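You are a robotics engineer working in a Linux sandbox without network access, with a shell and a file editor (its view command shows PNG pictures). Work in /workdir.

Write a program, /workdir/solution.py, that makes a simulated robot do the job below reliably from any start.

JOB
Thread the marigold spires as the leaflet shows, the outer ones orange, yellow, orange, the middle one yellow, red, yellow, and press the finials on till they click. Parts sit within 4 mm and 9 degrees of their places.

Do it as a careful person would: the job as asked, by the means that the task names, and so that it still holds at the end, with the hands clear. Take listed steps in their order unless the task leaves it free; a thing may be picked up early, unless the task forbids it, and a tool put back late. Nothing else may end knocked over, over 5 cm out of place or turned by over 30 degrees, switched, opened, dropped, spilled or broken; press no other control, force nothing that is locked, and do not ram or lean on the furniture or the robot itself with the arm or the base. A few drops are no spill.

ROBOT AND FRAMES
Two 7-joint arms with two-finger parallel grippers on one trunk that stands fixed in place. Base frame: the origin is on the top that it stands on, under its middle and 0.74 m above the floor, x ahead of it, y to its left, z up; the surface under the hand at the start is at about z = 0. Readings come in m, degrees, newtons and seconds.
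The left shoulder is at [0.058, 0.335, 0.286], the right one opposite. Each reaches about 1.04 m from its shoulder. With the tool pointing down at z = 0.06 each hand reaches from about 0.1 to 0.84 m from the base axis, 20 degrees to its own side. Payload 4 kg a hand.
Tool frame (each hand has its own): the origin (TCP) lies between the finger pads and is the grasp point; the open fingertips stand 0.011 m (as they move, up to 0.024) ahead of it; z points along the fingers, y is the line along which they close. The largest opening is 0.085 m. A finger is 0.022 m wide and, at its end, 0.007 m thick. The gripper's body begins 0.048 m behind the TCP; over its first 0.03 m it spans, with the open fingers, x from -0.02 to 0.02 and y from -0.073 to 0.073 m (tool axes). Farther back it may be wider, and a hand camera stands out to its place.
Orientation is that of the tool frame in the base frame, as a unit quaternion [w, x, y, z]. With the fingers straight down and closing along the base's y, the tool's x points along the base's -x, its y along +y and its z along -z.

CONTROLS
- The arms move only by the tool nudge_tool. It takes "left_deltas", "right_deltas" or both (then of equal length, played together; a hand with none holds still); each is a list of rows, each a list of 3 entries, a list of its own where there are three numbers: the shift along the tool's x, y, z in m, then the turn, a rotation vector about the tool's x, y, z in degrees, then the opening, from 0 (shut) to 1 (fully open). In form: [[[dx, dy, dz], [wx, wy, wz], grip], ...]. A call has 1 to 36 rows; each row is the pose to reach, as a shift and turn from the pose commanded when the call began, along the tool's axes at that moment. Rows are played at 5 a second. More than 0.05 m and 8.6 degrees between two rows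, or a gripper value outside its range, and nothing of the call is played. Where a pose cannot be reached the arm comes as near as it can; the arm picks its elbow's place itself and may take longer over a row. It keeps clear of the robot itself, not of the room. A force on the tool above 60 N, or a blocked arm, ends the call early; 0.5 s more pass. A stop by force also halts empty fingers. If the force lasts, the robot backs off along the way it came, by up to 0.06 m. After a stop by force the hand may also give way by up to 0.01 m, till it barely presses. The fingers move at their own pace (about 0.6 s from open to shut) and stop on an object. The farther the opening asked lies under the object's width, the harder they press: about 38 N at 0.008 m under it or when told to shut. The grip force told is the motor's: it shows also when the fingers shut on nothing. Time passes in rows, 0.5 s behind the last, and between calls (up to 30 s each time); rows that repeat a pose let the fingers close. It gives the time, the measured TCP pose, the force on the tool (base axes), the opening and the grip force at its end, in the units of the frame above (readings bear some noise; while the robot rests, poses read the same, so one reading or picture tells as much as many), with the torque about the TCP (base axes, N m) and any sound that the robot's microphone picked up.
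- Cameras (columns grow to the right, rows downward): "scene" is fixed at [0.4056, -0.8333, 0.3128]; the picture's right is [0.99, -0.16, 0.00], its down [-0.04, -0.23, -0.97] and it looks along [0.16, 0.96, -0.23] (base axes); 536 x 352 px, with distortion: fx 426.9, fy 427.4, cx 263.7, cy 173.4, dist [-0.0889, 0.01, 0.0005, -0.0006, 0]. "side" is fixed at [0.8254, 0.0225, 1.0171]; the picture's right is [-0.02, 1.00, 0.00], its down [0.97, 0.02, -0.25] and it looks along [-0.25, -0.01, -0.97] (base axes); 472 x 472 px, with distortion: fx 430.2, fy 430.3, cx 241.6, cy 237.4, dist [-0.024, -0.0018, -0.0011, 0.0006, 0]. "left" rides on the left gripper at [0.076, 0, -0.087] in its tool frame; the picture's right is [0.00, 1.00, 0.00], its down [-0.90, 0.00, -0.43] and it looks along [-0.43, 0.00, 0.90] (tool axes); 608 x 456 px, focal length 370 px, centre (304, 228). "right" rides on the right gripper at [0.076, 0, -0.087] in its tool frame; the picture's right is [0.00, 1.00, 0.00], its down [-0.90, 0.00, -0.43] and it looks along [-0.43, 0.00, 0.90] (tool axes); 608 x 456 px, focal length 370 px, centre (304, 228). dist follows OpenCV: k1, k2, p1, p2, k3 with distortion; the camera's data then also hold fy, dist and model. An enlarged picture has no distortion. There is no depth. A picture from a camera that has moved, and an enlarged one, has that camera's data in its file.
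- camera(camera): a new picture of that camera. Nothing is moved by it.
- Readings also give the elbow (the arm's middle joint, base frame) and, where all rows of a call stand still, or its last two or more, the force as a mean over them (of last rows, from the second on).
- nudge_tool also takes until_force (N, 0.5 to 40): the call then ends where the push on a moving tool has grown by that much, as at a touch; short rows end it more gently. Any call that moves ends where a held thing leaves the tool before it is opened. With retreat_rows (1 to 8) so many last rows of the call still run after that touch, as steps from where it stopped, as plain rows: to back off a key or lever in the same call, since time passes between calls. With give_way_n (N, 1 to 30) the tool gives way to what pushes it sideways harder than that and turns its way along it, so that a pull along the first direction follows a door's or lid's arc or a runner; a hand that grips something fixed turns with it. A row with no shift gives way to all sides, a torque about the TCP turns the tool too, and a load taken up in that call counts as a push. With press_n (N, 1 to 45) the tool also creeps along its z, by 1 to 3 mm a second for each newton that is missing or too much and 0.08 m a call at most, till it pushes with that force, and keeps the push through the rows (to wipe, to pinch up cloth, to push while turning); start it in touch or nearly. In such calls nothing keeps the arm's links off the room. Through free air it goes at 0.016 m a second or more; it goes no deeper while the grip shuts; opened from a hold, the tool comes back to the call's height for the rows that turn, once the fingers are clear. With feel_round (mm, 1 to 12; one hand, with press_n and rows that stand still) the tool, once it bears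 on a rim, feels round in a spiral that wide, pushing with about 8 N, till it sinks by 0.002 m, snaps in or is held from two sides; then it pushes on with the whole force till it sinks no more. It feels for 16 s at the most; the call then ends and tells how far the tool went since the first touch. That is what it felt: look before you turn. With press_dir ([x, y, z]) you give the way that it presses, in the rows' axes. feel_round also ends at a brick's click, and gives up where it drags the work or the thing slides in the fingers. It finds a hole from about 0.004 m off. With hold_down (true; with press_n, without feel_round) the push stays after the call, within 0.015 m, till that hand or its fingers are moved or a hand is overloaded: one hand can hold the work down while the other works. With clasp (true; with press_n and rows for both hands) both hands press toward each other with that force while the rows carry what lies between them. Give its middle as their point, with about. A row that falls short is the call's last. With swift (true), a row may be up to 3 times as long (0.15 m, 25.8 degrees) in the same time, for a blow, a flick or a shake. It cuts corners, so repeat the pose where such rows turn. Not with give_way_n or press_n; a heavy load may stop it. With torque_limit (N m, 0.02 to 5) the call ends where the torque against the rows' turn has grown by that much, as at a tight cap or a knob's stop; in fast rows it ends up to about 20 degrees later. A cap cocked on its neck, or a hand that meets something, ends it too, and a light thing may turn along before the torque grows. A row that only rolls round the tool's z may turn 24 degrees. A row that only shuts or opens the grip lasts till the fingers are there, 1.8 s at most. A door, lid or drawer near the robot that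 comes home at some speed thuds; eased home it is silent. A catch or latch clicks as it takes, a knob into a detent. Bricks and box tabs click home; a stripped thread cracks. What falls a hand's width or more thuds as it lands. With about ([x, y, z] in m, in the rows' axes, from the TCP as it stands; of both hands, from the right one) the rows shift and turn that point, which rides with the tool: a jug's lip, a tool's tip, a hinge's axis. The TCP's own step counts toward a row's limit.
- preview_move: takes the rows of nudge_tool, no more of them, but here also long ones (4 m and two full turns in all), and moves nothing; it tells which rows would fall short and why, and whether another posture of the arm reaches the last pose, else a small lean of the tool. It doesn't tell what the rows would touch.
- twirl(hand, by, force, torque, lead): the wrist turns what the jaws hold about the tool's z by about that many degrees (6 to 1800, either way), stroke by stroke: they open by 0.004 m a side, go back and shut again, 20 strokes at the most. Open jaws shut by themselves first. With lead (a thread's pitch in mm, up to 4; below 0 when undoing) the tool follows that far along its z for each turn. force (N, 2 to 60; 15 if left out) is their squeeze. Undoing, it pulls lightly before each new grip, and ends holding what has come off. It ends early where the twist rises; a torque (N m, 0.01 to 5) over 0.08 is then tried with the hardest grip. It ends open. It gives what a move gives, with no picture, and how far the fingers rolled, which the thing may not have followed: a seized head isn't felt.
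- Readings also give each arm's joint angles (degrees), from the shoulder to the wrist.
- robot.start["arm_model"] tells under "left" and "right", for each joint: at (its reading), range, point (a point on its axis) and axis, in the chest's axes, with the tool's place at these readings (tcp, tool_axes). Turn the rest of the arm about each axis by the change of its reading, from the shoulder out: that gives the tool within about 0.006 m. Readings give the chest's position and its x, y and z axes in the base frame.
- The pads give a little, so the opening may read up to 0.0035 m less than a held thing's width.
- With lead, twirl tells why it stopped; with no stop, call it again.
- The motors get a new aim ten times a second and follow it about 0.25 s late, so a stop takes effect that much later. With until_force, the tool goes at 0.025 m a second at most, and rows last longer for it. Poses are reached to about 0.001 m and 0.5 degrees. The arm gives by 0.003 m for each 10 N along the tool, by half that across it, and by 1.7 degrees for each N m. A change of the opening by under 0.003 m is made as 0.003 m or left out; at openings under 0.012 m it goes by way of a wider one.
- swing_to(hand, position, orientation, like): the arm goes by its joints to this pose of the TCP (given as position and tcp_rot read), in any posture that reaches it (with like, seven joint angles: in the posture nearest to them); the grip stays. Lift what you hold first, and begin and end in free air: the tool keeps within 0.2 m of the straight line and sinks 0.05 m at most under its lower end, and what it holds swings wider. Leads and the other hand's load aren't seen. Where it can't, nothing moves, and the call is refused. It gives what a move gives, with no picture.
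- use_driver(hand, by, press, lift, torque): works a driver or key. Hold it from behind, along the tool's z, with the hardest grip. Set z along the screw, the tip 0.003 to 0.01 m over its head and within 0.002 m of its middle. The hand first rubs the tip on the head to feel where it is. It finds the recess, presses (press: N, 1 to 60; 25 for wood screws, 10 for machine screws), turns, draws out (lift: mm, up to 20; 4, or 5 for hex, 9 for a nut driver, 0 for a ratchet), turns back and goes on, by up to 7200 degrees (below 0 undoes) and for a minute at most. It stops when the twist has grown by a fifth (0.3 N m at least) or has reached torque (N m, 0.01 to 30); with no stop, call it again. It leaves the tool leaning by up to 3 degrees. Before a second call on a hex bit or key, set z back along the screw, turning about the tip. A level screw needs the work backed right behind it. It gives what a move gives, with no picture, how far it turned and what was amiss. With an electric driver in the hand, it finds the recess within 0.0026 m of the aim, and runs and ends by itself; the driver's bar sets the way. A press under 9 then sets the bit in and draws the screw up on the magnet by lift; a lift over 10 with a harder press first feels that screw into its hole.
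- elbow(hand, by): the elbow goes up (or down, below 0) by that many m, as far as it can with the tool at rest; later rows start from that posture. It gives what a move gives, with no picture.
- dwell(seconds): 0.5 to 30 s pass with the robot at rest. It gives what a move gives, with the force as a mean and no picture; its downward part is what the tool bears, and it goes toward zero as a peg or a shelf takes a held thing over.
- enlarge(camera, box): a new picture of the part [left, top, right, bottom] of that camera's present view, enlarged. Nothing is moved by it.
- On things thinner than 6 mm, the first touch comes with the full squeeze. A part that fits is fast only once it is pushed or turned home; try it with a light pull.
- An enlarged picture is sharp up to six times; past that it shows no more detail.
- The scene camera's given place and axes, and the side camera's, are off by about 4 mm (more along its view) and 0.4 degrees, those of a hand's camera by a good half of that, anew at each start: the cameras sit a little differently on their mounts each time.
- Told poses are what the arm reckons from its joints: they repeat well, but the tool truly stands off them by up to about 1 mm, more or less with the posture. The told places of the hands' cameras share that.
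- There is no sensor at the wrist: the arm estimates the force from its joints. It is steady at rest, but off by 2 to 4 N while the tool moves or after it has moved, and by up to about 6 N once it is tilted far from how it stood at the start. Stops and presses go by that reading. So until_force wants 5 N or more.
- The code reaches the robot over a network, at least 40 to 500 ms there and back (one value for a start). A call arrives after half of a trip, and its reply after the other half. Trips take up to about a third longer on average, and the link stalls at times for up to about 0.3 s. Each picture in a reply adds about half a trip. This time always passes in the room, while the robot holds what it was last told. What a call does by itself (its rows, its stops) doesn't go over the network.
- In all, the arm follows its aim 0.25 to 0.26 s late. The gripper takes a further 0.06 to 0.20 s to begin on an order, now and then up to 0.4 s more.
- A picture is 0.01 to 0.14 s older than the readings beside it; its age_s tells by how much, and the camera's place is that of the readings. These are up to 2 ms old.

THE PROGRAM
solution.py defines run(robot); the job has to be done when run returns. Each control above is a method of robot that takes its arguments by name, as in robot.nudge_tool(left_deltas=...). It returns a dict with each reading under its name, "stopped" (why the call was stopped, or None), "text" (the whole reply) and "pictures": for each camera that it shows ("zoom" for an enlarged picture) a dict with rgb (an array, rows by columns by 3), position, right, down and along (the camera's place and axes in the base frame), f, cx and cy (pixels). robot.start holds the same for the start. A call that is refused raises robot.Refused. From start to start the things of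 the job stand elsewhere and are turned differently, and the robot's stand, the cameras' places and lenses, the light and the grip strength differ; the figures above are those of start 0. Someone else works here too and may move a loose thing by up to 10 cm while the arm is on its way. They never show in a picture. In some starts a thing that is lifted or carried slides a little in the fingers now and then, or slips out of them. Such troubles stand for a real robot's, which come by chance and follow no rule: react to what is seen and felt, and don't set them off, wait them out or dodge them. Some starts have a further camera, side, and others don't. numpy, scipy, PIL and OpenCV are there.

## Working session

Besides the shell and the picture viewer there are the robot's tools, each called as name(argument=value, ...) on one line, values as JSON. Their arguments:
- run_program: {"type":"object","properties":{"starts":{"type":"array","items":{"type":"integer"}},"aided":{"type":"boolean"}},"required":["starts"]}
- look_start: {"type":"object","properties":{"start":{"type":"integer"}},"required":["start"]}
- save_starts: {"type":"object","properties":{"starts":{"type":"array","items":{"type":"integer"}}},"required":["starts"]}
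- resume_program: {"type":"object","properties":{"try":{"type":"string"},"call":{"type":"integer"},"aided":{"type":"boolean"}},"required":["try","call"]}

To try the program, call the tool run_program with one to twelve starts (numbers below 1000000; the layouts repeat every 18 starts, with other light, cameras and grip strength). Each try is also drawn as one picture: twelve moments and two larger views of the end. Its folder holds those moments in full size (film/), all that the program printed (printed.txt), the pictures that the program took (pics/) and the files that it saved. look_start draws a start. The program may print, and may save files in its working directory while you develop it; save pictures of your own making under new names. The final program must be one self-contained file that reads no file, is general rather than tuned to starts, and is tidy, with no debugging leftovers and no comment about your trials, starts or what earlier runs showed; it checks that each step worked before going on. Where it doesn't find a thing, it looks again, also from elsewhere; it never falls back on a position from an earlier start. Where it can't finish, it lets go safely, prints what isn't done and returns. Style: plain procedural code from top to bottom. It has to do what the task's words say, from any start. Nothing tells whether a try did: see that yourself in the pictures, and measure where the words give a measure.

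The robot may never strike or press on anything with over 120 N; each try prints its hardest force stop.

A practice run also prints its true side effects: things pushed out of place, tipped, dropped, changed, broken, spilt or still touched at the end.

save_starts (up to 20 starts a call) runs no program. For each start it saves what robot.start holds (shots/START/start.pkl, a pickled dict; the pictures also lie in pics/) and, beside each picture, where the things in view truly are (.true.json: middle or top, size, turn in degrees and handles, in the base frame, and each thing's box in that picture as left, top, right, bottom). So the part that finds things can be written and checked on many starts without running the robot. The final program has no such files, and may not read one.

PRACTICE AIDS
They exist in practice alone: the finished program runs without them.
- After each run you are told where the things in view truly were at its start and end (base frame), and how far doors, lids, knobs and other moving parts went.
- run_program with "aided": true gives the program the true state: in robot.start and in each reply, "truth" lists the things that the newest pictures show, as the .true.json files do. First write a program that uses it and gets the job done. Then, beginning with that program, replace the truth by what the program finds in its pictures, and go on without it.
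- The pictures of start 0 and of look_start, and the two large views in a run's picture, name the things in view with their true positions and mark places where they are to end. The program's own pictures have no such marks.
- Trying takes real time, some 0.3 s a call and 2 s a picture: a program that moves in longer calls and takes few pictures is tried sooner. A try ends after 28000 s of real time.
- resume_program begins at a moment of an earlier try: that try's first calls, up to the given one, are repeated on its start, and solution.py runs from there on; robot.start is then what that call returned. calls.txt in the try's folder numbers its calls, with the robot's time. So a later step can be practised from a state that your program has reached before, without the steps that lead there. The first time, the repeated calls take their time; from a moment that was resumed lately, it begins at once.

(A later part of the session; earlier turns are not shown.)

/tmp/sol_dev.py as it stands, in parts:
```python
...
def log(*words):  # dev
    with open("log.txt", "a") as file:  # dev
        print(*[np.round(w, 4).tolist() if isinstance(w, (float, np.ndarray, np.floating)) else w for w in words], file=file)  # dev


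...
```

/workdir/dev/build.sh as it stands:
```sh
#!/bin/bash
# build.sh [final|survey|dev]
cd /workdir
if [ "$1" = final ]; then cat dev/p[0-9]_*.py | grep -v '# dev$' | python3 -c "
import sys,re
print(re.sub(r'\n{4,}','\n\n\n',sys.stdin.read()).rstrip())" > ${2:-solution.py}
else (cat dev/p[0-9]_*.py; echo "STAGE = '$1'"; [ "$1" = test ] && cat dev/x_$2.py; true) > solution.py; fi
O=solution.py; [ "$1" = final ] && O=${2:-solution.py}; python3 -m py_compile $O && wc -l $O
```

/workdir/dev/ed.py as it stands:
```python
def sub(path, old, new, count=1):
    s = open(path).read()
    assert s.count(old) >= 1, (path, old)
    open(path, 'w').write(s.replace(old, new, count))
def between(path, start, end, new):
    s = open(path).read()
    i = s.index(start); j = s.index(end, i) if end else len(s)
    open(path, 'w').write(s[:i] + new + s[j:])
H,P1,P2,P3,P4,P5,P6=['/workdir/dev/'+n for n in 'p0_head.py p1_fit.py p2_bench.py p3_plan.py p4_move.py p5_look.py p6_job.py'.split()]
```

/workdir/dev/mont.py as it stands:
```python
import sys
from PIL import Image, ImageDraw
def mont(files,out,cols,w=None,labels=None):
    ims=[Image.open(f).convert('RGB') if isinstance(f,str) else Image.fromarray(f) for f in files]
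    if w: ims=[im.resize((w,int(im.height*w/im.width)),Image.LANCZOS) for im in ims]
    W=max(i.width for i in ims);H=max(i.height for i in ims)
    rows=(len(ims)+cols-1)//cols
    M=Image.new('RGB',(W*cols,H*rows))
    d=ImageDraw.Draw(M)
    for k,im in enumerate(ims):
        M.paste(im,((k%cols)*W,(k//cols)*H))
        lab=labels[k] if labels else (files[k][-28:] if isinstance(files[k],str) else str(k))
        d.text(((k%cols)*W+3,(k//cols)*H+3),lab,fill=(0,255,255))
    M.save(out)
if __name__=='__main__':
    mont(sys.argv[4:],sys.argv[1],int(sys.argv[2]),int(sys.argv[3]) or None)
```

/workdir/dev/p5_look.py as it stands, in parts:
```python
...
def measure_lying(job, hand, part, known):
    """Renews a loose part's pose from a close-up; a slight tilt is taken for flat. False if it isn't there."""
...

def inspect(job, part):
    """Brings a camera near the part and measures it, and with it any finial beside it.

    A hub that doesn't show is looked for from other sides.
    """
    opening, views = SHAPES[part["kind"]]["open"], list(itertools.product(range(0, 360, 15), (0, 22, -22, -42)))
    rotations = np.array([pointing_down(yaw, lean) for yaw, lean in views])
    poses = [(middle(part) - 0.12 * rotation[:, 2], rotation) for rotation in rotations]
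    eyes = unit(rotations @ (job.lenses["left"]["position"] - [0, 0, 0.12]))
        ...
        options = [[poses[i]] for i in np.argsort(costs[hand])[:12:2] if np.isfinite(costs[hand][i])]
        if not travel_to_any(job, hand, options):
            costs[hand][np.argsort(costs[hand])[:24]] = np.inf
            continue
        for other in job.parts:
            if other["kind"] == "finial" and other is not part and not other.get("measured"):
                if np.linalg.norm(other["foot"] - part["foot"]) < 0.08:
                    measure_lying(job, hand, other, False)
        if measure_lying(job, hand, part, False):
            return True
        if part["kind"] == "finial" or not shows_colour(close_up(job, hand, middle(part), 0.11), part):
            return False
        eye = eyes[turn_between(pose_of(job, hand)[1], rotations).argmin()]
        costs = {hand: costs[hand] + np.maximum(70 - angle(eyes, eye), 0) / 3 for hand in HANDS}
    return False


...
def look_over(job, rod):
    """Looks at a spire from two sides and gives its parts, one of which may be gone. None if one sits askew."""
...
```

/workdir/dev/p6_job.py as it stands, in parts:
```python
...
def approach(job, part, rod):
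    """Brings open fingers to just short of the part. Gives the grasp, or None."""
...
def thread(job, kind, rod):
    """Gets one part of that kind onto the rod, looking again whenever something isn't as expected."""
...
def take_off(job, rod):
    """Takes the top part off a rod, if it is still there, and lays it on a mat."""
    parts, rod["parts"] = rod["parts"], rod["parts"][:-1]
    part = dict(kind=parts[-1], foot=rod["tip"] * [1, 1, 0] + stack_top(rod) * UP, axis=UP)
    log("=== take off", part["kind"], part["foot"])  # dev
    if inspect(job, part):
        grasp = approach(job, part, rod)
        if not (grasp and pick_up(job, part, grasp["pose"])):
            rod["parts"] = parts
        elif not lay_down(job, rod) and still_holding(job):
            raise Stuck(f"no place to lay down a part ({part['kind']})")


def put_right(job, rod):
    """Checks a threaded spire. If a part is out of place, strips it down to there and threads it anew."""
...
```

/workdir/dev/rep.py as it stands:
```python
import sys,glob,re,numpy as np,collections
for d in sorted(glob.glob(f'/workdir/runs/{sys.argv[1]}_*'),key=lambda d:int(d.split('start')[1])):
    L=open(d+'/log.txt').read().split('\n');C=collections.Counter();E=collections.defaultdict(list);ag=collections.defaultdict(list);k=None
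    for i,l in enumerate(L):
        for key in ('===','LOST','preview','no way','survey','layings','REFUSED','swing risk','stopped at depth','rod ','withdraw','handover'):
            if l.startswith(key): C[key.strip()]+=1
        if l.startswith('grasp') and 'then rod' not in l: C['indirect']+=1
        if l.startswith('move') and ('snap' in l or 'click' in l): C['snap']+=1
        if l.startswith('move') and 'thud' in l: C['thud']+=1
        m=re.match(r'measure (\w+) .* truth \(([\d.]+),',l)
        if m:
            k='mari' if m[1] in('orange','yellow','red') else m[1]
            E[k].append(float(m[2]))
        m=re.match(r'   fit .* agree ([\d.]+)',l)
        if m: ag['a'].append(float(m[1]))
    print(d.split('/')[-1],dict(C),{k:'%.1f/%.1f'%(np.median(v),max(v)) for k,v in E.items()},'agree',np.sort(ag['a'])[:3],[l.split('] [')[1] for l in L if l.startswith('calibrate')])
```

```bash
cd /workdir; for s in 36 41; do echo "#### $s"; grep -n -E "^===|stack|^survey|no way|LOST|preview|layings|^grasp" runs/030_start$s/log.txt | cut -c1-200; done
```

```text
#### 36
24:survey [('yellow', [0.627, 0.225], 0.97), ('orange', [0.675, 0.162], 0.97), ('orange', [0.725, 0.097], 0.97), ('yellow', [0.802, 0.262], 0.97), ('red', [0.752, 0.325], 0.97), ('yellow', [0.852, 0.1
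60:===  leaf rod [0.4966, -0.0369, 0.15] from [0.4775, -0.2275, 0.008]
76:grasp right slant 0 then rod cost 1.4166 z [0.0, 0.0, -1.0] x [0.5, 0.866, 0.0]
105:===  orange rod [0.4975, -0.0369, 0.15] from [0.675, 0.1625, 0.008]
116:grasp left slant 0 then rod cost 0.0504 z [0.0, 0.0, -1.0] x [0.9914, -0.1305, 0.0]
145:===  orange rod [0.497, -0.0361, 0.15] from [0.725, 0.0975, 0.008]
156:grasp left slant 12 then rod cost 1.0667 z [0.147, 0.147, -0.9781] x [-0.6917, -0.6917, -0.2079]
185:=== PUT RIGHT
191:   stack ['leaf', 'orange', 'yellow', 'orange'] [0.94, 0.0, 0.42, 0.65, 0.0, 0.16] [-6.0, -6.0]
192:   stack ['orange', 'yellow', 'orange'] [0.09, 0.0, 0.86, 0.28, 0.0, 0.68] [-6.0, -6.0]
193:   stack ['leaf', 'yellow', 'orange'] [0.02, 1.0, 0.02, 0.65] [-6.0, -6.0]
194:   stack ['leaf', 'orange', 'orange'] [1.0, 1.0, 1.0, 1.0] [-4.5, 0.0]
215:survey [('yellow', [0.627, 0.225], 0.98), ('red', [0.752, 0.325], 0.97), ('orange', [0.787, 0.147], 0.97), ('yellow', [0.852, 0.197], 0.97), ('yellow', [0.802, 0.262], 0.97), ('orange', [0.74, 0.2
225:   stack ['leaf', 'orange', 'orange'] [1.0, 1.0, 1.0, 1.0] [-4.5, 0.0]
226:=== take off orange [0.4976, -0.0367, 0.076]
238:grasp left slant 12 then rod cost 3.8362 z [0.2008, 0.0538, -0.9781] x [-0.9448, -0.2532, -0.2079]
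246:layings [(-2.8, [0.243, -0.201, 0.024], [-0.0, 0.0, 1.0]), (-2.8, [0.35, -0.082, 0.024], [-0.0, 0.0, 1.0]), (-2.8, [0.35, -0.082, 0.024], [-0.0, 0.0, 1.0])]
262:   stack ['leaf', 'orange'] [1.0, 1.0] [-4.5, -1.5]
283:survey [('orange', [0.79, 0.147], 0.98), ('yellow', [0.852, 0.197], 0.98), ('yellow', [0.627, 0.225], 0.97), ('yellow', [0.69, 0.275], 0.97), ('yellow', [0.802, 0.26], 0.97), ('orange', [0.245, -0
284:===  yellow rod [0.5001, -0.0364, 0.15] from [0.8525, 0.1975, 0.008]
294:grasp left slant 24 then rod cost 5.4036 z [0.3758, 0.1557, -0.9135] x [-0.844, -0.3496, -0.4067]
323:===  orange rod [0.4965, -0.0358, 0.15] from [0.79, 0.1475, 0.008]
334:grasp left slant 12 then rod cost 2.3301 z [0.1266, -0.1649, -0.9781] x [-0.5955, 0.776, -0.2079]
371:   stack ['leaf', 'orange', 'yellow', 'orange'] [1.0, 1.0, 1.0, 1.0, 1.0, 1.0] [0.0, 1.5]
372:=== CHECK ['leaf', 'orange', 'yellow', 'orange']
373:===  leaf rod [0.4912, 0.0481, 0.15] from [0.3125, -0.185, 0.008]
383:grasp left slant 0 then rod cost 1.1651 z [0.0, 0.0, -1.0] x [-1.0, 0.0, 0.0]
412:===  yellow rod [0.4868, 0.0481, 0.15] from [0.6275, 0.225, 0.008]
422:grasp left slant 0 then rod cost 0.0008 z [0.0, 0.0, -1.0] x [-0.5, -0.866, 0.0]
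451:===  red rod [0.4868, 0.0484, 0.15] from [0.755, 0.325, 0.008]
462:grasp left slant 0 then rod cost 0.2031 z [0.0, 0.0, -1.0] x [-0.1305, -0.9914, 0.0]
498:   stack ['leaf', 'yellow', 'red'] [1.0, 1.0, 1.0, 1.0] [-1.5, 0.0]
499:=== CHECK ['leaf', 'yellow', 'red']
500:=== take off red [0.4869, 0.0481, 0.076]
511:grasp left slant 0 then rod cost 3.346 z [0.0, 0.0, -1.0] x [-0.7934, -0.6088, 0.0]
519:layings [(-3.0, [0.35, -0.082, 0.025], [0.0, 0.0, 1.0]), (-3.0, [0.354, -0.158, 0.025], [0.0, 0.0, 1.0]), (-3.0, [0.35, -0.082, 0.025], [0.0, 0.0, 1.0])]
527:=== AFTER ['leaf', 'yellow']
528:=== take off yellow [0.4869, 0.0481, 0.044]
542:=== AFTER ['leaf', 'yellow']
543:=== take off yellow [0.4869, 0.0481, 0.044]
554:=== AFTER ['leaf', 'yellow']
#### 41
25:survey [('yellow', [0.777, 0.275], 0.97), ('red', [0.727, 0.345], 0.97), ('yellow', [0.845, 0.23], 0.97), ('orange', [0.802, 0.162], 0.97), ('orange', [0.69, 0.14], 0.97), ('yellow', [0.622, 0.182]
61:===  leaf rod [0.5488, -0.0574, 0.15] from [0.32, -0.2825, 0.008]
76:grasp left slant 0 then rod cost 2.7 z [0.0, 0.0, -1.0] x [0.9659, 0.2588, 0.0]
105:===  orange rod [0.5485, -0.0601, 0.15] from [0.8025, 0.1625, 0.008]
117:grasp left slant 12 then rod cost 2.9729 z [0.1921, 0.0796, -0.9781] x [-0.9037, -0.3743, -0.2079]
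146:===  orange rod [0.5486, -0.0598, 0.15] from [0.69, 0.14, 0.008]
157:grasp left slant 0 then rod cost 0.4005 z [0.0, 0.0, -1.0] x [0.2588, -0.9659, 0.0]
186:=== PUT RIGHT
193:   stack ['leaf', 'orange', 'yellow', 'orange'] [0.87, 0.0, 0.42, 0.63, 0.0, 0.19] [-6.0, -6.0]
194:   stack ['orange', 'yellow', 'orange'] [0.05, 0.0, 0.81, 0.24, 0.0, 0.67] [-6.0, -6.0]
195:   stack ['leaf', 'yellow', 'orange'] [0.01, 0.71, 0.01, 0.79] [-4.5, 6.0]
196:   stack ['leaf', 'orange', 'orange'] [1.0, 1.0, 1.0, 1.0] [-3.0, 0.0]
217:survey [('yellow', [0.622, 0.18], 0.97), ('red', [0.727, 0.342], 0.97), ('yellow', [0.665, 0.247], 0.97), ('yellow', [0.777, 0.27], 0.97), ('yellow', [0.845, 0.227], 0.97), ('orange', [0.757, 0.09
227:   stack ['leaf', 'orange', 'orange'] [1.0, 1.0, 1.0, 1.0] [-6.0, -3.0]
228:=== take off orange [0.5521, -0.0574, 0.076]
240:grasp left slant 12 then rod cost 3.6318 z [0.1801, 0.104, -0.9781] x [-0.8471, -0.4891, -0.2079]
248:layings [(-2.8, [0.27, -0.115, 0.024], [0.0, 0.0, 1.0]), (-2.8, [0.27, -0.115, 0.024], [-0.0, 0.0, 1.0]), (-2.8, [0.27, -0.115, 0.024], [0.0, -0.0, 1.0])]
263:   stack ['leaf', 'orange'] [1.0, 1.0] [-4.5, -6.0]
283:survey [('red', [0.727, 0.342], 0.98), ('yellow', [0.777, 0.27], 0.97), ('orange', [0.732, 0.202], 0.97), ('orange', [0.27, -0.113], 0.97), ('yellow', [0.622, 0.18], 0.97), ('yellow', [0.665, 0.24
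284:===  yellow rod [0.5479, -0.0604, 0.15] from [0.7775, 0.27, 0.008]
312:survey [('yellow', [0.735, 0.285], 0.98), ('red', [0.727, 0.342], 0.97), ('orange', [0.27, -0.113], 0.97), ('yellow', [0.622, 0.18], 0.97), ('yellow', [0.845, 0.227], 0.97), ('orange', [0.732, 0.2
313:===  yellow rod [0.5521, -0.0574, 0.15] from [0.735, 0.285, 0.008]
324:grasp left slant 0 then rod cost 0.6857 z [0.0, 0.0, -1.0] x [0.2588, 0.9659, 0.0]
353:===  orange rod [0.5485, -0.0601, 0.15] from [0.27, -0.1125, 0.008]
363:grasp left slant 0 then rod cost 0.0026 z [0.0, 0.0, -1.0] x [0.9659, -0.2588, 0.0]
400:   stack ['leaf', 'orange', 'yellow', 'orange'] [1.0, 1.0, 1.0, 1.0, 1.0, 1.0] [1.5, 1.5]
401:=== CHECK ['leaf', 'orange', 'yellow', 'orange']
402:===  leaf rod [0.507, 0.0147, 0.15] from [0.2, -0.185, 0.008]
412:grasp left slant 0 then rod cost 1.0031 z [0.0, 0.0, -1.0] x [-1.0, 0.0, 0.0]
441:===  yellow rod [0.5037, 0.012, 0.15] from [0.6225, 0.18, 0.008]
451:grasp left slant 0 then rod cost 0.0011 z [0.0, 0.0, -1.0] x [-0.0, -1.0, 0.0]
480:===  red rod [0.5036, 0.0119, 0.15] from [0.7275, 0.3425, 0.008]
491:grasp left slant 0 then rod cost 0.0022 z [0.0, 0.0, -1.0] x [-0.0, -1.0, 0.0]
527:   stack ['leaf', 'yellow', 'red'] [1.0, 1.0, 1.0, 1.0] [-3.0, -1.5]
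528:=== CHECK ['leaf', 'yellow', 'red']
529:=== take off red [0.5037, 0.0122, 0.076]
540:grasp left slant 12 then rod cost 4.1952 z [0.2008, 0.0538, -0.9781] x [-0.9448, -0.2532, -0.2079]
548:layings [(-2.9, [0.271, -0.113, 0.024], [0.0, 0.0, 1.0]), (-2.9, [0.271, -0.113, 0.025], [-0.0, 0.0, 1.0]), (-2.9, [0.271, -0.113, 0.025], [0.0, -0.0, 1.0])]
555:=== AFTER ['leaf', 'yellow']
556:=== take off yellow [0.5037, 0.0122, 0.044]
570:grasp left slant -24 then rod cost 7.0006 z [-0.0, -0.4067, -0.9135] x [-0.0, -0.9135, 0.4067]
578:layings [(-2.6, [0.62, 0.18, 0.024], [-0.0, 0.0, 1.0]), (-2.6, [0.62, 0.18, 0.025], [0.0, -0.0, 1.0]), (-2.6, [0.62, 0.18, 0.024], [0.0, -0.0, 1.0])]
586:=== AFTER ['leaf']
587:=== take off leaf [0.5037, 0.0122, 0.028]
601:grasp left slant 36 then mat cost 26.7046 z [-0.4663, -0.3578, -0.809] x [0.6418, 0.4925, -0.5878]
606:grasp left slant 36 then mat cost 26.6938 z [-0.4156, -0.4156, -0.809] x [0.5721, 0.5721, -0.5878]
611:=== AFTER ['leaf']
```

```bash
cd /workdir; sed -n 528,554p runs/030_start36/log.txt | cut -c1-230; echo; sed -n 587,612p runs/030_start41/log.txt | cut -c1-230
```

```text
=== take off yellow [0.4869, 0.0481, 0.044]
move left 3 [0.3512, -0.0822, 0.18] err [0.3, -0.3, -1.1] 0.0 F [-1.6, -0.2, -0.6] 0.064 0.0 [53, 33, -3, 85, 2, 62, 90] eo=0.01  t=689
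swing left [0.4869, 0.0481, 0.22] err [0.6, -0.7, 0.0] dq [-19, -1, 3, -6, -2, 7, 26] off [-2, 0, -3, 0, 1, 0, 0] dt=2.3  t=691
move left 2 [0.4869, 0.0481, 0.18] err [0.2, 1.0, 0.5] 0.1 F [-0.5, 1.1, -0.9] 0.064 0.0 [31, 34, -3, 84, 2, 62, 115] eo=0.01  t=693
   fit [0.4941, 0.0459, 0.0613] [-0.9357, 0.3316, -0.1203] petals 1.00 agree 0.88 painted 0.77
measure yellow [0.4791, 0.0512, 0.0594] tilt 96.9 az 160 truth (8.2, [-7.9, 2.2, -0.6], 0)
   colour 0.92
move left 1 [0.4871, 0.0491, 0.22] err [-0.5, -0.9, 0.3] 0.0 F [-1.5, 1.3, -0.6] 0.064 0.0 [31, 31, -3, 80, 2, 68, 115] eo=0.01  t=696
swing left [0.4, 0.46, 0.4] err [0.2, 0.4, 0.0] dq [-51, -25, 3, 2, -2, 23, -95] off [2, 0, 4, 0, -1, 0, 2] dt=6.4  t=703
swing right [0.4743, -0.3616, 0.3085] err [0.3, 0.4, -0.1] dq [40, 10, 11, 7, 18, -10, 11] off [0, 1, 1, -1, 0, 0, 1] dt=2.9  t=706
swing right [0.4968, -0.185, 0.2353] err [-0.3, 0.5, -0.2] dq [40, 9, 9, 8, 18, -10, 10] off [-1, 0, 0, 0, 1, 0, 0] dt=2.7  t=708
swing right [0.4083, 0.0318, 0.18] err [-0.4, -0.0, 0.1] dq [41, 10, 11, 7, 17, -10, 11] off [-1, 0, -1, 1, 1, 0, -1] dt=2.7  t=711
move right 4 [0.4399, 0.0651, 0.1037] err [0.1, -0.1, -0.4] 0.0 F [-2.5, -0.9, -0.5] 0.064 0.0 [71, 49, 0, 96, 62, 58, 44] eo=0.01  t=716
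   fit [0.5033, 0.0606, 0.0534] [-0.9738, 0.0826, -0.212] petals 0.67 agree 0.49 painted 1.00
=== AFTER ['leaf', 'yellow']
=== take off yellow [0.4869, 0.0481, 0.044]
move right 3 [0.4083, 0.0316, 0.18] err [-0.1, 0.1, 0.1] 0.2 F [-1.0, 1.0, -1.7] 0.064 0.1 [72, 37, -2, 102, 59, 62, 47] eo=0.01  t=718
swing right [0.4512, 0.016, 0.26] err [0.6, -0.0, -0.1] dq [-30, -5, 2, -30, -59, 14, 61] off [-2, 0, -3, 1, 1, 0, -1] dt=3.9  t=722
move right 4 [0.4869, 0.0481, 0.18] err [-0.8, -0.2, -0.1] 0.4 F [-0.8, -2.2, -0.1] 0.064 0.0 [40, 41, -3, 70, 2, 69, 107] eo=0.01  t=724
   fit [0.4922, 0.0582, 0.0594] [-0.8528, -0.5174, -0.0714] petals 1.00 agree 0.86 painted 0.43
measure yellow [0.4785, 0.0499, 0.0582] tilt 94.1 az -149 truth (8.7, [-8.5, 0.9, -1.8], 0)
   colour 0.81
move right 1 [0.4861, 0.0479, 0.22] err [-0.1, 0.2, 0.7] 0.2 F [-1.4, -1.7, -1.1] 0.064 0.0 [40, 39, -4, 66, 2, 75, 107] eo=0.01  t=727
swing right [0.4454, 0.0463, 0.22] err [-0.3, -0.0, 0.4] dq [21, -16, 4, 42, 50, -39, 7] off [-2, -1, -2, 1, 1, 0, -1] dt=3.6  t=730
move right 4 [0.4454, 0.0463, 0.1089] err [0.3, -0.0, -0.5] 0.1 F [-1.5, 1.1, -1.0] 0.064 0.2 [71, 36, 17, 115, 74, 19, 86] eo=0.05  t=736
   fit [0.4875, 0.0571, 0.0475] [-0.6905, -0.7154, 0.1067] petals 0.79 agree 0.35 painted 0.73
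=== AFTER ['leaf', 'yellow']

=== take off leaf [0.5037, 0.0122, 0.028]
move left 3 [0.6004, 0.1691, 0.18] err [0.4, 0.1, -0.6] 0.0 F [-2.5, -1.5, 1.7] 0.074 0.0 [30, 32, 4, 92, 26, 44, -72] eo=0.01  t=754
swing left [0.5037, 0.0122, 0.22] err [0.2, -0.3, -0.3] dq [6, 4, -4, -21, -26, 28, 51] off [-2, 0, -2, 1, 1, 0, 0] dt=3.5  t=758
move left 1 [0.5038, 0.012, 0.1879] err [-0.6, 0.1, 0.3] 0.1 F [-1.7, -0.6, 0.2] 0.074 0.1 [35, 38, 0, 75, 0, 67, -21] eo=0.01  t=759
move left 2 [0.5037, 0.0122, 0.156] err [-0.1, -0.5, -0.2] 0.1 F [0.0, -0.4, -0.1] 0.074 0.0 [35, 39, 0, 78, 0, 62, -21] eo=0.01  t=761
   fit [0.5043, 0.0133, 0.0281] [-0.0079, -0.0085, 0.9999] petals 0.94 agree 0.86 painted 0.94
measure leaf [0.5043, 0.0133, 0.0361] tilt 0.7 az -133 truth (1.5, [1.3, -0.7, 0.1], 0)
   colour 0.94
move left 2 [0.5036, 0.0117, 0.22] err [0.4, 0.3, -0.5] 0.4 F [-1.4, -0.2, -1.2] 0.0736 0.0 [35, 36, -1, 72, 0, 72, -21] eo=0.01  t=764
swing left [0.5331, 0.0354, 0.18] err [0.1, 0.4, -0.5] dq [-18, 19, 1, -20, -29, 23, -30] off [-1, 0, 0, 1, 0, 0, 1] dt=2.4  t=766
move left 3 [0.5331, 0.0354, 0.0922] err [-0.1, -0.0, -0.4] 0.2 F [-0.6, 0.0, -1.0] 0.074 0.1 [16, 61, 0, 57, -29, 86, -46] eo=0.00  t=771
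   fit [0.5031, 0.013, 0.0278] [-0.0003, -0.0002, 1.0] petals 0.92 agree 0.86 painted 0.92
measure leaf [0.5031, 0.013, 0.0358] tilt 0.0 az -149 truth (1.0, [0.1, -1.0, -0.2], 0)
   colour 0.56
grasp left slant 36 then mat cost 26.7046 z [-0.4663, -0.3578, -0.809] x [0.6418, 0.4925, -0.5878]
move left 2 [0.5291, 0.039, 0.0924] err [0.0, 0.0, 0.3] 0.5 F [2.6, -0.4, -1.0] 0.074 0.0 [15, 57, 0, 66, -32, 79, -48] eo=0.00  t=774
   fit [0.5029, 0.0128, 0.0277] [-0.0019, 0.0009, 1.0] petals 0.91 agree 0.88 painted 0.92
measure leaf [0.5028, 0.0128, 0.0357] tilt 0.1 az 154 truth (1.2, [-0.2, -1.2, -0.3], 0)
   colour 0.59
grasp left slant 36 then mat cost 26.6938 z [-0.4156, -0.4156, -0.809] x [0.5721, 0.5721, -0.5878]
move left 3 [0.5363, 0.0463, 0.0843] err [0.0, -0.3, 0.4] 0.5 F [0.6, -1.5, -1.3] 0.074 0.0 [10, 66, -3, 55, -35, 90, -46] eo=0.01  t=777
   fit [0.5025, 0.0125, 0.0278] [-0.0003, 0.001, 1.0] petals 0.92 agree 0.83 painted 0.89
measure leaf [0.5025, 0.0125, 0.0358] tilt 0.1 az 108 truth (1.6, [-0.5, -1.5, -0.2], 0)
   colour 0.35
=== AFTER ['leaf']
```

```bash
cd /workdir; cat dev/picat.py; python3 dev/picat.py 030_start36 532 541 547 553
```

```text
# zoom picture belonging to the 'fit' log line number(s): fits map 1:1 onto enlarge calls except colour-only checks
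import sys,glob,re
def zoom_at(run,lines):
    L=open(f'/workdir/runs/{run}/log.txt').read().split('\n');Z=sorted(glob.glob(f'/workdir/runs/{run}/pics/*_zoom.png'),key=lambda f:int(f.split('/')[-1].split('_')[0]));k=-1;M={}
    for i,l in enumerate(L):
        if l.startswith('   fit') or l.startswith('   colour') and not L[i-1].startswith('measure'): k+=1
        M[i+1]=k
    return [Z[M[n]] for n in lines]
if __name__=='__main__': print(' '.join(zoom_at(sys.argv[1],map(int,sys.argv[2:]))))
/workdir/runs/030_start36/pics/482_zoom.png /workdir/runs/030_start36/pics/491_zoom.png /workdir/runs/030_start36/pics/496_zoom.png /workdir/runs/030_start36/pics/501_zoom.png
```

```bash
cd /workdir; python3 dev/mont.py dev/m1.png 2 600 $(python3 dev/picat.py 030_start36 532 541 547 553)
```

```text
(no output)
```

View /workdir/dev/m1.png

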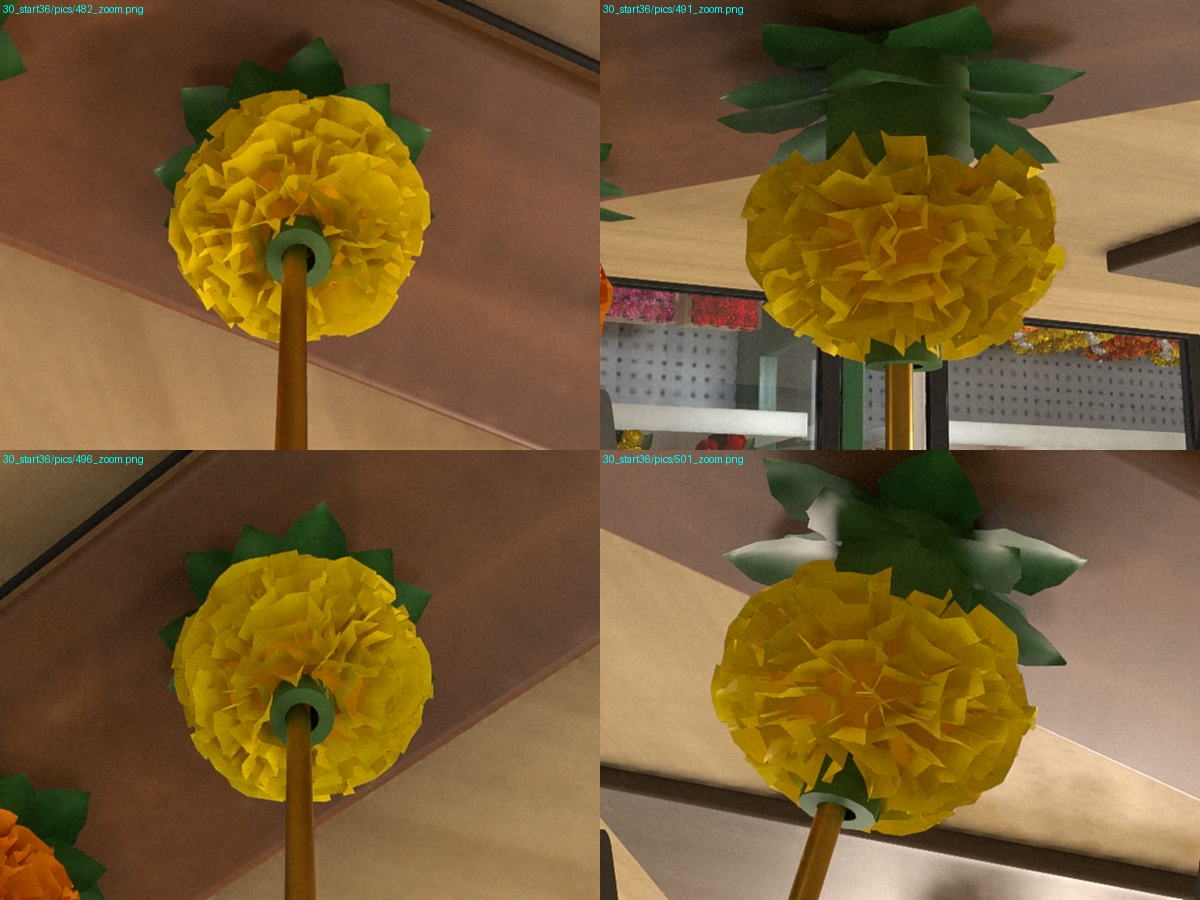

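```bash
cd /workdir; python3 - <<'EOF'
import sys; sys.path.insert(0,'dev')
from ed import *
sub(P5,'def inspect(job, part):','def inspect(job, part, known=False):')
sub(P5,'''        if measure_lying(job, hand, part, False):
            return True
        if part["kind"] == "finial" or''','''        if known and measure_lying(job, hand, part, True) or measure_lying(job, hand, part, False):
            return True
        if part["kind"] == "finial" or''')
sub(P6,'''    if inspect(job, part):
        grasp = approach(job, part, rod)
        if not (grasp''','''    if inspect(job, part, known=True):
        grasp = approach(job, part, rod)
        if not (grasp''')
EOF
cat > dev/x_repair2.py <<'EOF'


def test(job):
    rod = job.rods[0]
    for kind in ("leaf", "yellow", "orange"):
        thread(job, kind, rod)
    rod["parts"] = ["leaf", "orange", "yellow", "orange"]
    log("=== PUT RIGHT")
    put_right(job, rod)
    log("=== CHECK", look_over(job, rod))
    return False
EOF
dev/build.sh test repair2
```

```text
1641 solution.py
```

run_program(starts=[36,43], aided=true)

```text
start 36: the program ran to its end; ended at 643 s after 381 calls; force stops 0; side effects: none; picture: runs/031_start36/film.png
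truly, at the start (base frame, m): teak plinth middle [0.487, 0.048, 0.075], turned 97.0 degrees; leaf ring middle [0.309, -0.185, 0.016], turned 81.0 degrees; leaf ring middle [0.478, -0.229, 0.016], turned -139.0 degrees; leaf ring middle [0.271, -0.092, 0.014], turned -61.0 degrees; orange silk marigold middle [0.725, 0.098, 0.024], turned 128.0 degrees; yellow silk marigold middle [0.851, 0.197, 0.024], turned 168.0 degrees; orange silk marigold middle [0.788, 0.147, 0.024], turned -152.0 degrees; yellow silk marigold middle [0.801, 0.26, 0.024], turned -112.0 degrees; red silk marigold middle [0.752, 0.323, 0.024], turned -72.0 degrees; yellow silk marigold middle [0.626, 0.224, 0.024], turned -32.0 degrees; orange silk marigold middle [0.676, 0.161, 0.024], turned 8.0 degrees; yellow silk marigold middle [0.689, 0.273, 0.024], turned 48.0 degrees; orange silk marigold middle [0.738, 0.21, 0.024], turned 88.0 degrees; brass finial middle [0.314, -0.289, 0.018], turned -161.0 degrees; brass finial middle [0.409, -0.254, 0.018], turned 133.0 degrees; brass finial middle [0.452, -0.156, 0.018], turned -109.0 degrees
truly, at the end (base frame, m): teak plinth middle [0.486, 0.048, 0.075], turned 97.0 degrees; leaf ring middle [0.309, -0.185, 0.016], turned 81.0 degrees; leaf ring middle [0.496, -0.036, 0.036], turned -145.0 degrees; leaf ring middle [0.271, -0.092, 0.014], turned -61.0 degrees; orange silk marigold middle [0.496, -0.036, 0.124], turned 127.0 degrees; yellow silk marigold middle [0.496, -0.036, 0.092], turned -133.0 degrees; orange silk marigold middle [0.497, -0.037, 0.06], turned 179.0 degrees; yellow silk marigold middle [0.801, 0.26, 0.024], turned -112.0 degrees; red silk marigold middle [0.752, 0.323, 0.024], turned -72.0 degrees; yellow silk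 marigold middle [0.35, -0.082, 0.024], turned 82.0 degrees; orange silk marigold middle [0.656, 0.18, 0.024], turned 20.0 degrees; yellow silk marigold middle [0.689, 0.273, 0.024], turned 48.0 degrees; orange silk marigold middle [0.738, 0.21, 0.024], turned 88.0 degrees; brass finial middle [0.314, -0.289, 0.018], turned -161.0 degrees; brass finial middle [0.409, -0.254, 0.018], turned 133.0 degrees; brass finial middle [0.452, -0.156, 0.018], turned -109.0 degrees

start 43: the program ran to its end; ended at 506 s after 376 calls; force stops 0; side effects: none; picture: runs/031_start43/film.png
truly, at the start (base frame, m): teak plinth middle [0.45, 0.033, 0.075], turned 141.0 degrees; leaf ring middle [0.31, -0.214, 0.016], turned -85.0 degrees; leaf ring middle [0.243, -0.13, 0.013], turned 64.0 degrees; leaf ring middle [0.439, -0.223, 0.016], turned 25.0 degrees; orange silk marigold middle [0.744, 0.101, 0.024], turned 145.0 degrees; yellow silk marigold middle [0.848, 0.224, 0.024], turned -172.0 degrees; orange silk marigold middle [0.79, 0.167, 0.024], turned -135.0 degrees; yellow silk marigold middle [0.771, 0.278, 0.024], turned -95.0 degrees; red silk marigold middle [0.705, 0.324, 0.024], turned -55.0 degrees; yellow silk marigold middle [0.613, 0.193, 0.024], turned -15.0 degrees; orange silk marigold middle [0.679, 0.147, 0.024], turned 25.0 degrees; yellow silk marigold middle [0.659, 0.259, 0.024], turned 65.0 degrees; orange silk marigold middle [0.725, 0.213, 0.024], turned 105.0 degrees; brass finial middle [0.387, -0.327, 0.018], turned 77.0 degrees; brass finial middle [0.422, -0.302, 0.018], turned -29.0 degrees; brass finial middle [0.473, -0.108, 0.01], turned -100.0 degrees
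truly, at the end (base frame, m): teak plinth middle [0.45, 0.033, 0.075], turned 141.0 degrees; leaf ring middle [0.31, -0.214, 0.016], turned -85.0 degrees; leaf ring middle [0.243, -0.13, 0.013], turned 64.0 degrees; leaf ring middle [0.517, -0.021, 0.036], turned 19.0 degrees; orange silk marigold middle [0.516, -0.02, 0.124], turned 131.0 degrees; yellow silk marigold middle [0.848, 0.224, 0.024], turned -172.0 degrees; orange silk marigold middle [0.79, 0.167, 0.024], turned -135.0 degrees; yellow silk marigold middle [0.516, -0.021, 0.092], turned -111.0 degrees; red silk marigold middle [0.705, 0.324, 0.024], turned -55.0 degrees; yellow silk marigold middle [0.469, -0.224, 0.024], turned -35.0 degrees; orange silk marigold middle [0.679, 0.147, 0.024], turned 25.0 degrees; yellow silk marigold middle [0.659, 0.259, 0.024], turned 65.0 degrees; orange silk marigold middle [0.517, -0.02, 0.06], turned 14.0 degrees; brass finial middle [0.387, -0.328, 0.018], turned 77.0 degrees; brass finial middle [0.422, -0.302, 0.018], turned -29.0 degrees; brass finial middle [0.473, -0.108, 0.01], turned -100.0 degrees
```

```bash
cd /workdir; for s in 36 43; do echo "#### $s"; grep -n -E "^===|stack|no way|LOST|preview|^grasp" runs/031_start$s/log.txt | cut -c1-150; done; dev/build.sh dev
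```

```text
#### 36
60:===  leaf rod [0.4966, -0.037, 0.15] from [0.4775, -0.2275, 0.008]
76:grasp right slant 0 then rod cost 1.6183 z [0.0, 0.0, -1.0] x [0.5, 0.866, 0.0]
105:===  yellow rod [0.4975, -0.0367, 0.15] from [0.6275, 0.225, 0.008]
116:grasp left slant 0 then rod cost 0.0605 z [0.0, 0.0, -1.0] x [0.9914, -0.1305, 0.0]
145:===  orange rod [0.4968, -0.0359, 0.15] from [0.675, 0.1625, 0.008]
156:grasp left slant 0 then rod cost 0.1519 z [0.0, 0.0, -1.0] x [0.9914, -0.1305, 0.0]
185:=== PUT RIGHT
194:   stack ['leaf', 'orange', 'yellow', 'orange'] [0.14, 0.0, 0.0, 0.05, 0.0, 0.21] [-6.0, -6.0]
195:   stack ['orange', 'yellow', 'orange'] [0.0, 0.0, 0.59, 0.0, 0.42, 0.7] [-6.0, -6.0]
196:   stack ['leaf', 'yellow', 'orange'] [1.0, 1.0, 1.0, 1.0] [-1.5, 0.0]
227:   stack ['leaf', 'yellow', 'orange'] [1.0, 1.0, 1.0, 1.0] [-1.5, 3.0]
228:=== take off orange [0.4978, -0.0392, 0.076]
241:grasp left slant 0 then rod cost 3.696 z [0.0, 0.0, -1.0] x [0.6088, -0.7934, 0.0]
264:   stack ['leaf', 'yellow'] [1.0, 1.0] [-3.0, 1.5]
265:=== take off yellow [0.4978, -0.0392, 0.044]
279:grasp left slant -24 then rod cost 6.4082 z [-0.2034, -0.3522, -0.9135] x [-0.4568, -0.7912, 0.4067]
302:   stack ['leaf'] [] [-6.0, -6.0]
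324:===  orange rod [0.5001, -0.0364, 0.15] from [0.79, 0.1475, 0.008]
335:grasp left slant -12 then rod cost 3.0466 z [0.2061, -0.0271, -0.9781] x [0.9698, -0.1277, 0.2079]
364:===  yellow rod [0.4969, -0.0363, 0.15] from [0.8525, 0.1975, 0.008]
376:grasp left slant 24 then rod cost 4.0931 z [0.2876, -0.2876, -0.9135] x [-0.646, 0.646, -0.4067]
407:===  orange rod [0.4963, -0.0361, 0.15] from [0.7275, 0.0975, 0.008]
417:grasp left slant 12 then rod cost 1.091 z [0.1649, 0.1266, -0.9781] x [-0.776, -0.5955, -0.2079]
451:   stack ['leaf', 'orange', 'yellow', 'orange'] [1.0, 1.0, 1.0, 1.0, 1.0, 1.0] [0.0, 0.0]
452:=== CHECK ['leaf', 'orange', 'yellow', 'orange']
#### 43
59:===  leaf rod [0.5137, -0.0212, 0.15] from [0.4375, -0.225, 0.008]
71:grasp right slant 0 then rod cost 0.8506 z [0.0, 0.0, -1.0] x [-0.6088, 0.7934, 0.0]
101:===  yellow rod [0.5146, -0.0199, 0.15] from [0.6125, 0.19, 0.008]
112:grasp left slant 0 then rod cost 0.1572 z [0.0, 0.0, -1.0] x [0.9914, 0.1305, 0.0]
141:===  orange rod [0.5163, -0.0209, 0.15] from [0.7225, 0.21, 0.008]
152:grasp left slant 0 then rod cost 0.0702 z [0.0, 0.0, -1.0] x [0.9659, 0.2588, 0.0]
186:=== PUT RIGHT
193:   stack ['leaf', 'orange', 'yellow', 'orange'] [0.13, 0.0, 0.0, 0.12, 0.0, 0.08] [-6.0, -6.0]
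194:   stack ['orange', 'yellow', 'orange'] [0.0, 0.0, 0.48, 0.0, 0.28, 0.56] [-6.0, -6.0]
195:   stack ['leaf', 'yellow', 'orange'] [1.0, 1.0, 1.0, 1.0] [-1.5, 1.5]
223:   stack ['leaf', 'yellow', 'orange'] [1.0, 1.0, 1.0, 1.0] [-3.0, 0.0]
224:=== take off orange [0.5177, -0.0197, 0.076]
236:grasp left slant 0 then rod cost 3.3124 z [0.0, 0.0, -1.0] x [0.2588, 0.9659, 0.0]
241:grasp left slant 0 then rod cost 3.522 z [0.0, 0.0, -1.0] x [0.6088, 0.7934, 0.0]
263:   stack ['leaf', 'yellow'] [1.0, 1.0] [-4.5, -3.0]
264:=== take off yellow [0.5177, -0.0197, 0.044]
278:grasp left slant -24 then rod cost 7.1937 z [0.1557, -0.3758, -0.9135] x [0.3496, -0.844, 0.4067]
302:   stack ['leaf'] [] [-6.0, -6.0]
324:===  orange rod [0.5155, -0.0257, 0.15] from [0.3675, -0.1, 0.008]
335:grasp left slant 0 then rod cost 0.0008 z [0.0, 0.0, -1.0] x [1.0, -0.0, 0.0]
364:===  yellow rod [0.5162, -0.0209, 0.15] from [0.7725, 0.2775, 0.008]
375:grasp left slant 12 then rod cost 1.0848 z [0.0796, -0.1921, -0.9781] x [-0.3743, 0.9037, -0.2079]
404:===  orange rod [0.5161, -0.0206, 0.15] from [0.745, 0.1025, 0.008]
415:grasp left slant 12 then rod cost 1.2895 z [0.0271, -0.2061, -0.9781] x [-0.1277, 0.9698, -0.2079]
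450:   stack ['leaf', 'orange', 'yellow', 'orange'] [1.0, 1.0, 1.0, 1.0, 1.0, 1.0] [-1.5, 0.0]
451:=== CHECK ['leaf', 'orange', 'yellow', 'orange']
1630 solution.py
```

run_program(starts=[38,49])

```text
start 38: the program ran to its end; ended at 913 s after 607 calls; force stops 0; side effects: none; picture: runs/032_start38/film.png
truly, at the start (base frame, m): teak plinth middle [0.426, 0.006, 0.075], turned 145.0 degrees; leaf ring middle [0.313, -0.132, 0.016], turned 83.0 degrees; leaf ring middle [0.201, -0.115, 0.016], turned -44.0 degrees; leaf ring middle [0.309, -0.349, 0.013], turned 165.0 degrees; orange silk marigold middle [0.667, 0.104, 0.024], turned 127.0 degrees; yellow silk marigold middle [0.795, 0.2, 0.024], turned 167.0 degrees; orange silk marigold middle [0.731, 0.152, 0.024], turned -153.0 degrees; yellow silk marigold middle [0.748, 0.264, 0.024], turned -113.0 degrees; red silk marigold middle [0.704, 0.347, 0.024], turned -12.0 degrees; yellow silk marigold middle [0.572, 0.232, 0.024], turned -33.0 degrees; orange silk marigold middle [0.619, 0.168, 0.024], turned 7.0 degrees; yellow silk marigold middle [0.636, 0.28, 0.024], turned 47.0 degrees; orange silk marigold middle [0.683, 0.216, 0.024], turned 87.0 degrees; brass finial middle [0.272, -0.239, 0.018], turned -135.0 degrees; brass finial middle [0.332, -0.208, 0.019], turned 172.0 degrees; brass finial middle [0.42, -0.096, 0.01], turned -118.0 degrees
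truly, at the end (base frame, m): teak plinth middle [0.497, 0.057, 0.075], turned 147.0 degrees; leaf ring middle [0.569, 0.011, 0.036], turned 94.0 degrees; leaf ring middle [0.426, 0.104, 0.036], turned -43.0 degrees; leaf ring middle [0.497, 0.058, 0.036], turned -128.0 degrees; orange silk marigold middle [0.426, 0.104, 0.06], turned 124.0 degrees; yellow silk marigold middle [0.426, 0.104, 0.092], turned 155.0 degrees; orange silk marigold middle [0.569, 0.011, 0.124], turned -151.0 degrees; yellow silk marigold middle [0.497, 0.058, 0.124], turned -77.0 degrees; red silk marigold middle [0.498, 0.058, 0.092], turned -9.0 degrees; yellow silk marigold middle [0.498, 0.057, 0.06], turned -27.0 degrees; orange silk marigold middle [0.425, 0.103, 0.124], turned 66.0 degrees; yellow silk marigold middle [0.568, 0.011, 0.092], turned 51.0 degrees; orange silk marigold middle [0.568, 0.011, 0.06], turned 81.0 degrees; brass finial middle [0.569, 0.01, 0.162], turned -141.0 degrees; brass finial middle [0.497, 0.057, 0.162], turned -151.0 degrees; brass finial middle [0.426, 0.103, 0.162], turned -33.0 degrees
end t=913 surveys 2 troubles 1

start 49: the program ran to its end; ended at 876 s after 591 calls; force stops 0; side effects: none; picture: runs/032_start49/film.png
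truly, at the start (base frame, m): teak plinth middle [0.532, 0.1, 0.075], turned 95.0 degrees; leaf ring middle [0.252, -0.163, 0.016], turned -167.0 degrees; leaf ring middle [0.332, -0.268, 0.016], turned -132.0 degrees; leaf ring middle [0.314, 0.012, 0.016], turned -50.0 degrees; orange silk marigold middle [0.757, 0.17, 0.024], turned 135.0 degrees; yellow silk marigold middle [0.87, 0.283, 0.024], turned 175.0 degrees; orange silk marigold middle [0.813, 0.226, 0.024], turned -145.0 degrees; yellow silk marigold middle [0.813, 0.339, 0.024], turned -105.0 degrees; red silk marigold middle [0.767, 0.438, 0.024], turned 141.0 degrees; yellow silk marigold middle [0.643, 0.283, 0.024], turned -25.0 degrees; orange silk marigold middle [0.7, 0.226, 0.024], turned 15.0 degrees; yellow silk marigold middle [0.7, 0.339, 0.024], turned 55.0 degrees; orange silk marigold middle [0.757, 0.283, 0.024], turned 95.0 degrees; brass finial middle [0.383, -0.207, 0.019], turned 90.0 degrees; brass finial middle [0.41, -0.09, 0.018], turned -100.0 degrees; brass finial middle [0.497, -0.054, 0.01], turned -112.0 degrees
truly, at the end (base frame, m): teak plinth middle [0.532, 0.1, 0.075], turned 95.0 degrees; leaf ring middle [0.54, 0.015, 0.036], turned 173.0 degrees; leaf ring middle [0.533, 0.1, 0.036], turned -152.0 degrees; leaf ring middle [0.524, 0.184, 0.036], turned -48.0 degrees; orange silk marigold middle [0.54, 0.015, 0.124], turned 137.0 degrees; yellow silk marigold middle [0.531, 0.099, 0.06], turned -169.0 degrees; orange silk marigold middle [0.524, 0.184, 0.06], turned -159.0 degrees; yellow silk marigold middle [0.525, 0.184, 0.092], turned -94.0 degrees; red silk marigold middle [0.532, 0.1, 0.092], turned 127.0 degrees; yellow silk marigold middle [0.54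, 0.016, 0.092], turned -46.0 degrees; orange silk marigold middle [0.54, 0.015, 0.06], turned -6.0 degrees; yellow silk marigold middle [0.531, 0.101, 0.124], turned 61.0 degrees; orange silk marigold middle [0.524, 0.184, 0.124], turned 101.0 degrees; brass finial middle [0.532, 0.1, 0.162], turned 82.0 degrees; brass finial middle [0.54, 0.015, 0.162], turned -141.0 degrees; brass finial middle [0.524, 0.185, 0.162], turned -3.0 degrees
end t=876 surveys 1 troubles 0
```

```bash
cd /workdir; python3 dev/rep.py 032; for s in 38 49; do echo "#### $s"; grep -n -E "stack|no way|LOST|preview|layings" runs/032_start$s/log.txt | cut -c1-150; grep -n -E "^===  finial|^grasp" runs/032_start$s/log.txt | tail -10 | cut -c1-150; done
```

```text
032_start38 {'survey': 2, '===': 16, 'layings': 1, 'rod': 15, 'stopped at depth': 1, 'snap': 3} {} agree [0.45 0.53 0.73] ['1.7036, 1.0027, -4.2643] miss 5.8082', '1.4826, -1.4305, -2.4235] miss 0.2451', '0.0904, -0.1035, 2.2538] miss 0.1949']
032_start49 {'survey': 1, '===': 16, 'rod': 15, 'snap': 3, 'indirect': 1, 'layings': 1, 'no way': 1} {} agree [0.7  0.72 0.73] ['0.6213, -1.0379, 0.6882] miss 0.3401', '3.161, -1.0888, -0.997] miss 0.1607']
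#### 38
89:layings [(-0.8, [0.383, -0.171, 0.016], [0.0, -0.0, 1.0]), (1.6, [0.383, -0.171, 0.016], [0.0, 0.0, 1.0]), (1.8, [0.383, -0.171, 0.016], [0.0, 0.0,
612:   stack ['leaf', 'orange', 'yellow', 'orange'] [1.0, 1.0, 1.0, 1.0, 1.0, 1.0] [-3.0, -1.5]
667:   stack ['leaf', 'yellow', 'red', 'yellow'] [1.0, 1.0, 1.0, 1.0, 1.0, 1.0] [-1.5, 1.5]
723:   stack ['leaf', 'orange', 'yellow', 'orange'] [1.0, 1.0, 1.0, 1.0, 1.0, 1.0] [-3.0, 1.5]
453:grasp left slant 12 then rod cost 3.0431 z [0.1649, 0.1266, -0.9781] x [-0.776, -0.5955, -0.2079]
495:grasp left slant 0 then rod cost 0.2856 z [0.0, 0.0, -1.0] x [-0.7071, -0.7071, 0.0]
535:grasp left slant 0 then rod cost 0.1393 z [0.0, 0.0, -1.0] x [-0.5, -0.866, 0.0]
577:grasp left slant 0 then rod cost 0.0011 z [0.0, 0.0, -1.0] x [-0.0, -1.0, 0.0]
613:===  finial rod [0.5686, 0.0102, 0.15] from [0.2725, -0.235, 0.008]
622:grasp left slant 72 then rod cost 5.5825 z [-0.2098, 0.1374, -0.968] x [-0.8097, 0.5305, 0.2508]
668:===  finial rod [0.4975, 0.057, 0.15] from [0.3259, -0.2283, 0.0163]
678:grasp left slant 48 then rod cost 2.0499 z [-0.205, -0.5676, -0.7974] x [-0.2709, -0.7499, 0.6035]
724:===  finial rod [0.4263, 0.1031, 0.15] from [0.4275, -0.0975, 0.008]
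735:grasp left slant 60 then rod cost 3.3134 z [0.3942, -0.2046, -0.896] x [0.7952, -0.4128, 0.4441]
#### 49
563:   stack ['leaf', 'orange', 'yellow', 'orange'] [1.0, 1.0, 1.0, 1.0, 1.0, 1.0] [-1.5, 0.0]
623:   stack ['leaf', 'yellow', 'red', 'yellow'] [1.0, 1.0, 1.0, 1.0, 1.0, 1.0] [-1.5, 0.0]
677:   stack ['leaf', 'orange', 'yellow', 'orange'] [1.0, 1.0, 1.0, 1.0, 1.0, 1.0] [1.5, 0.0]
697:layings [(-1.9, [0.387, -0.175, 0.02], [-1.0, 0.0, 0.05]), (-1.6, [0.431, -0.103, 0.02], [-0.86, -0.5, 0.05]), (-1.5, [0.431, -0.103, 0.02], [-1.0
711:no way left [0.345, -0.178, 0.0741]
486:grasp left slant 0 then rod cost 0.1063 z [0.0, 0.0, -1.0] x [-0.0, -1.0, 0.0]
526:grasp left slant 0 then rod cost 0.3442 z [0.0, 0.0, -1.0] x [-0.0, -1.0, 0.0]
564:===  finial rod [0.5395, 0.0143, 0.15] from [0.405, -0.09, 0.008]
576:grasp left slant 60 then rod cost 3.5146 z [-0.4456, -0.0144, -0.8951] x [-0.8946, -0.0289, 0.4459]
624:===  finial rod [0.5319, 0.0986, 0.15] from [0.3875, -0.2025, 0.008]
633:grasp left slant 60 then rod cost 3.4402 z [0.4172, 0.0898, -0.9043] x [0.8841, 0.1903, 0.4268]
678:===  finial rod [0.5242, 0.183, 0.15] from [0.5, -0.055, 0.008]
690:grasp left slant 1030 then mat cost 42.4319 z [0.171, 0.4698, -0.866] x [-0.2962, -0.8138, -0.5]
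705:===  finial rod [0.5242, 0.183, 0.15] from [0.387, -0.1748, 0.008]
716:grasp left slant 72 then rod cost 4.8005 z [0.2504, 0.0119, -0.9681] x [0.967, 0.0461, 0.2507]
```

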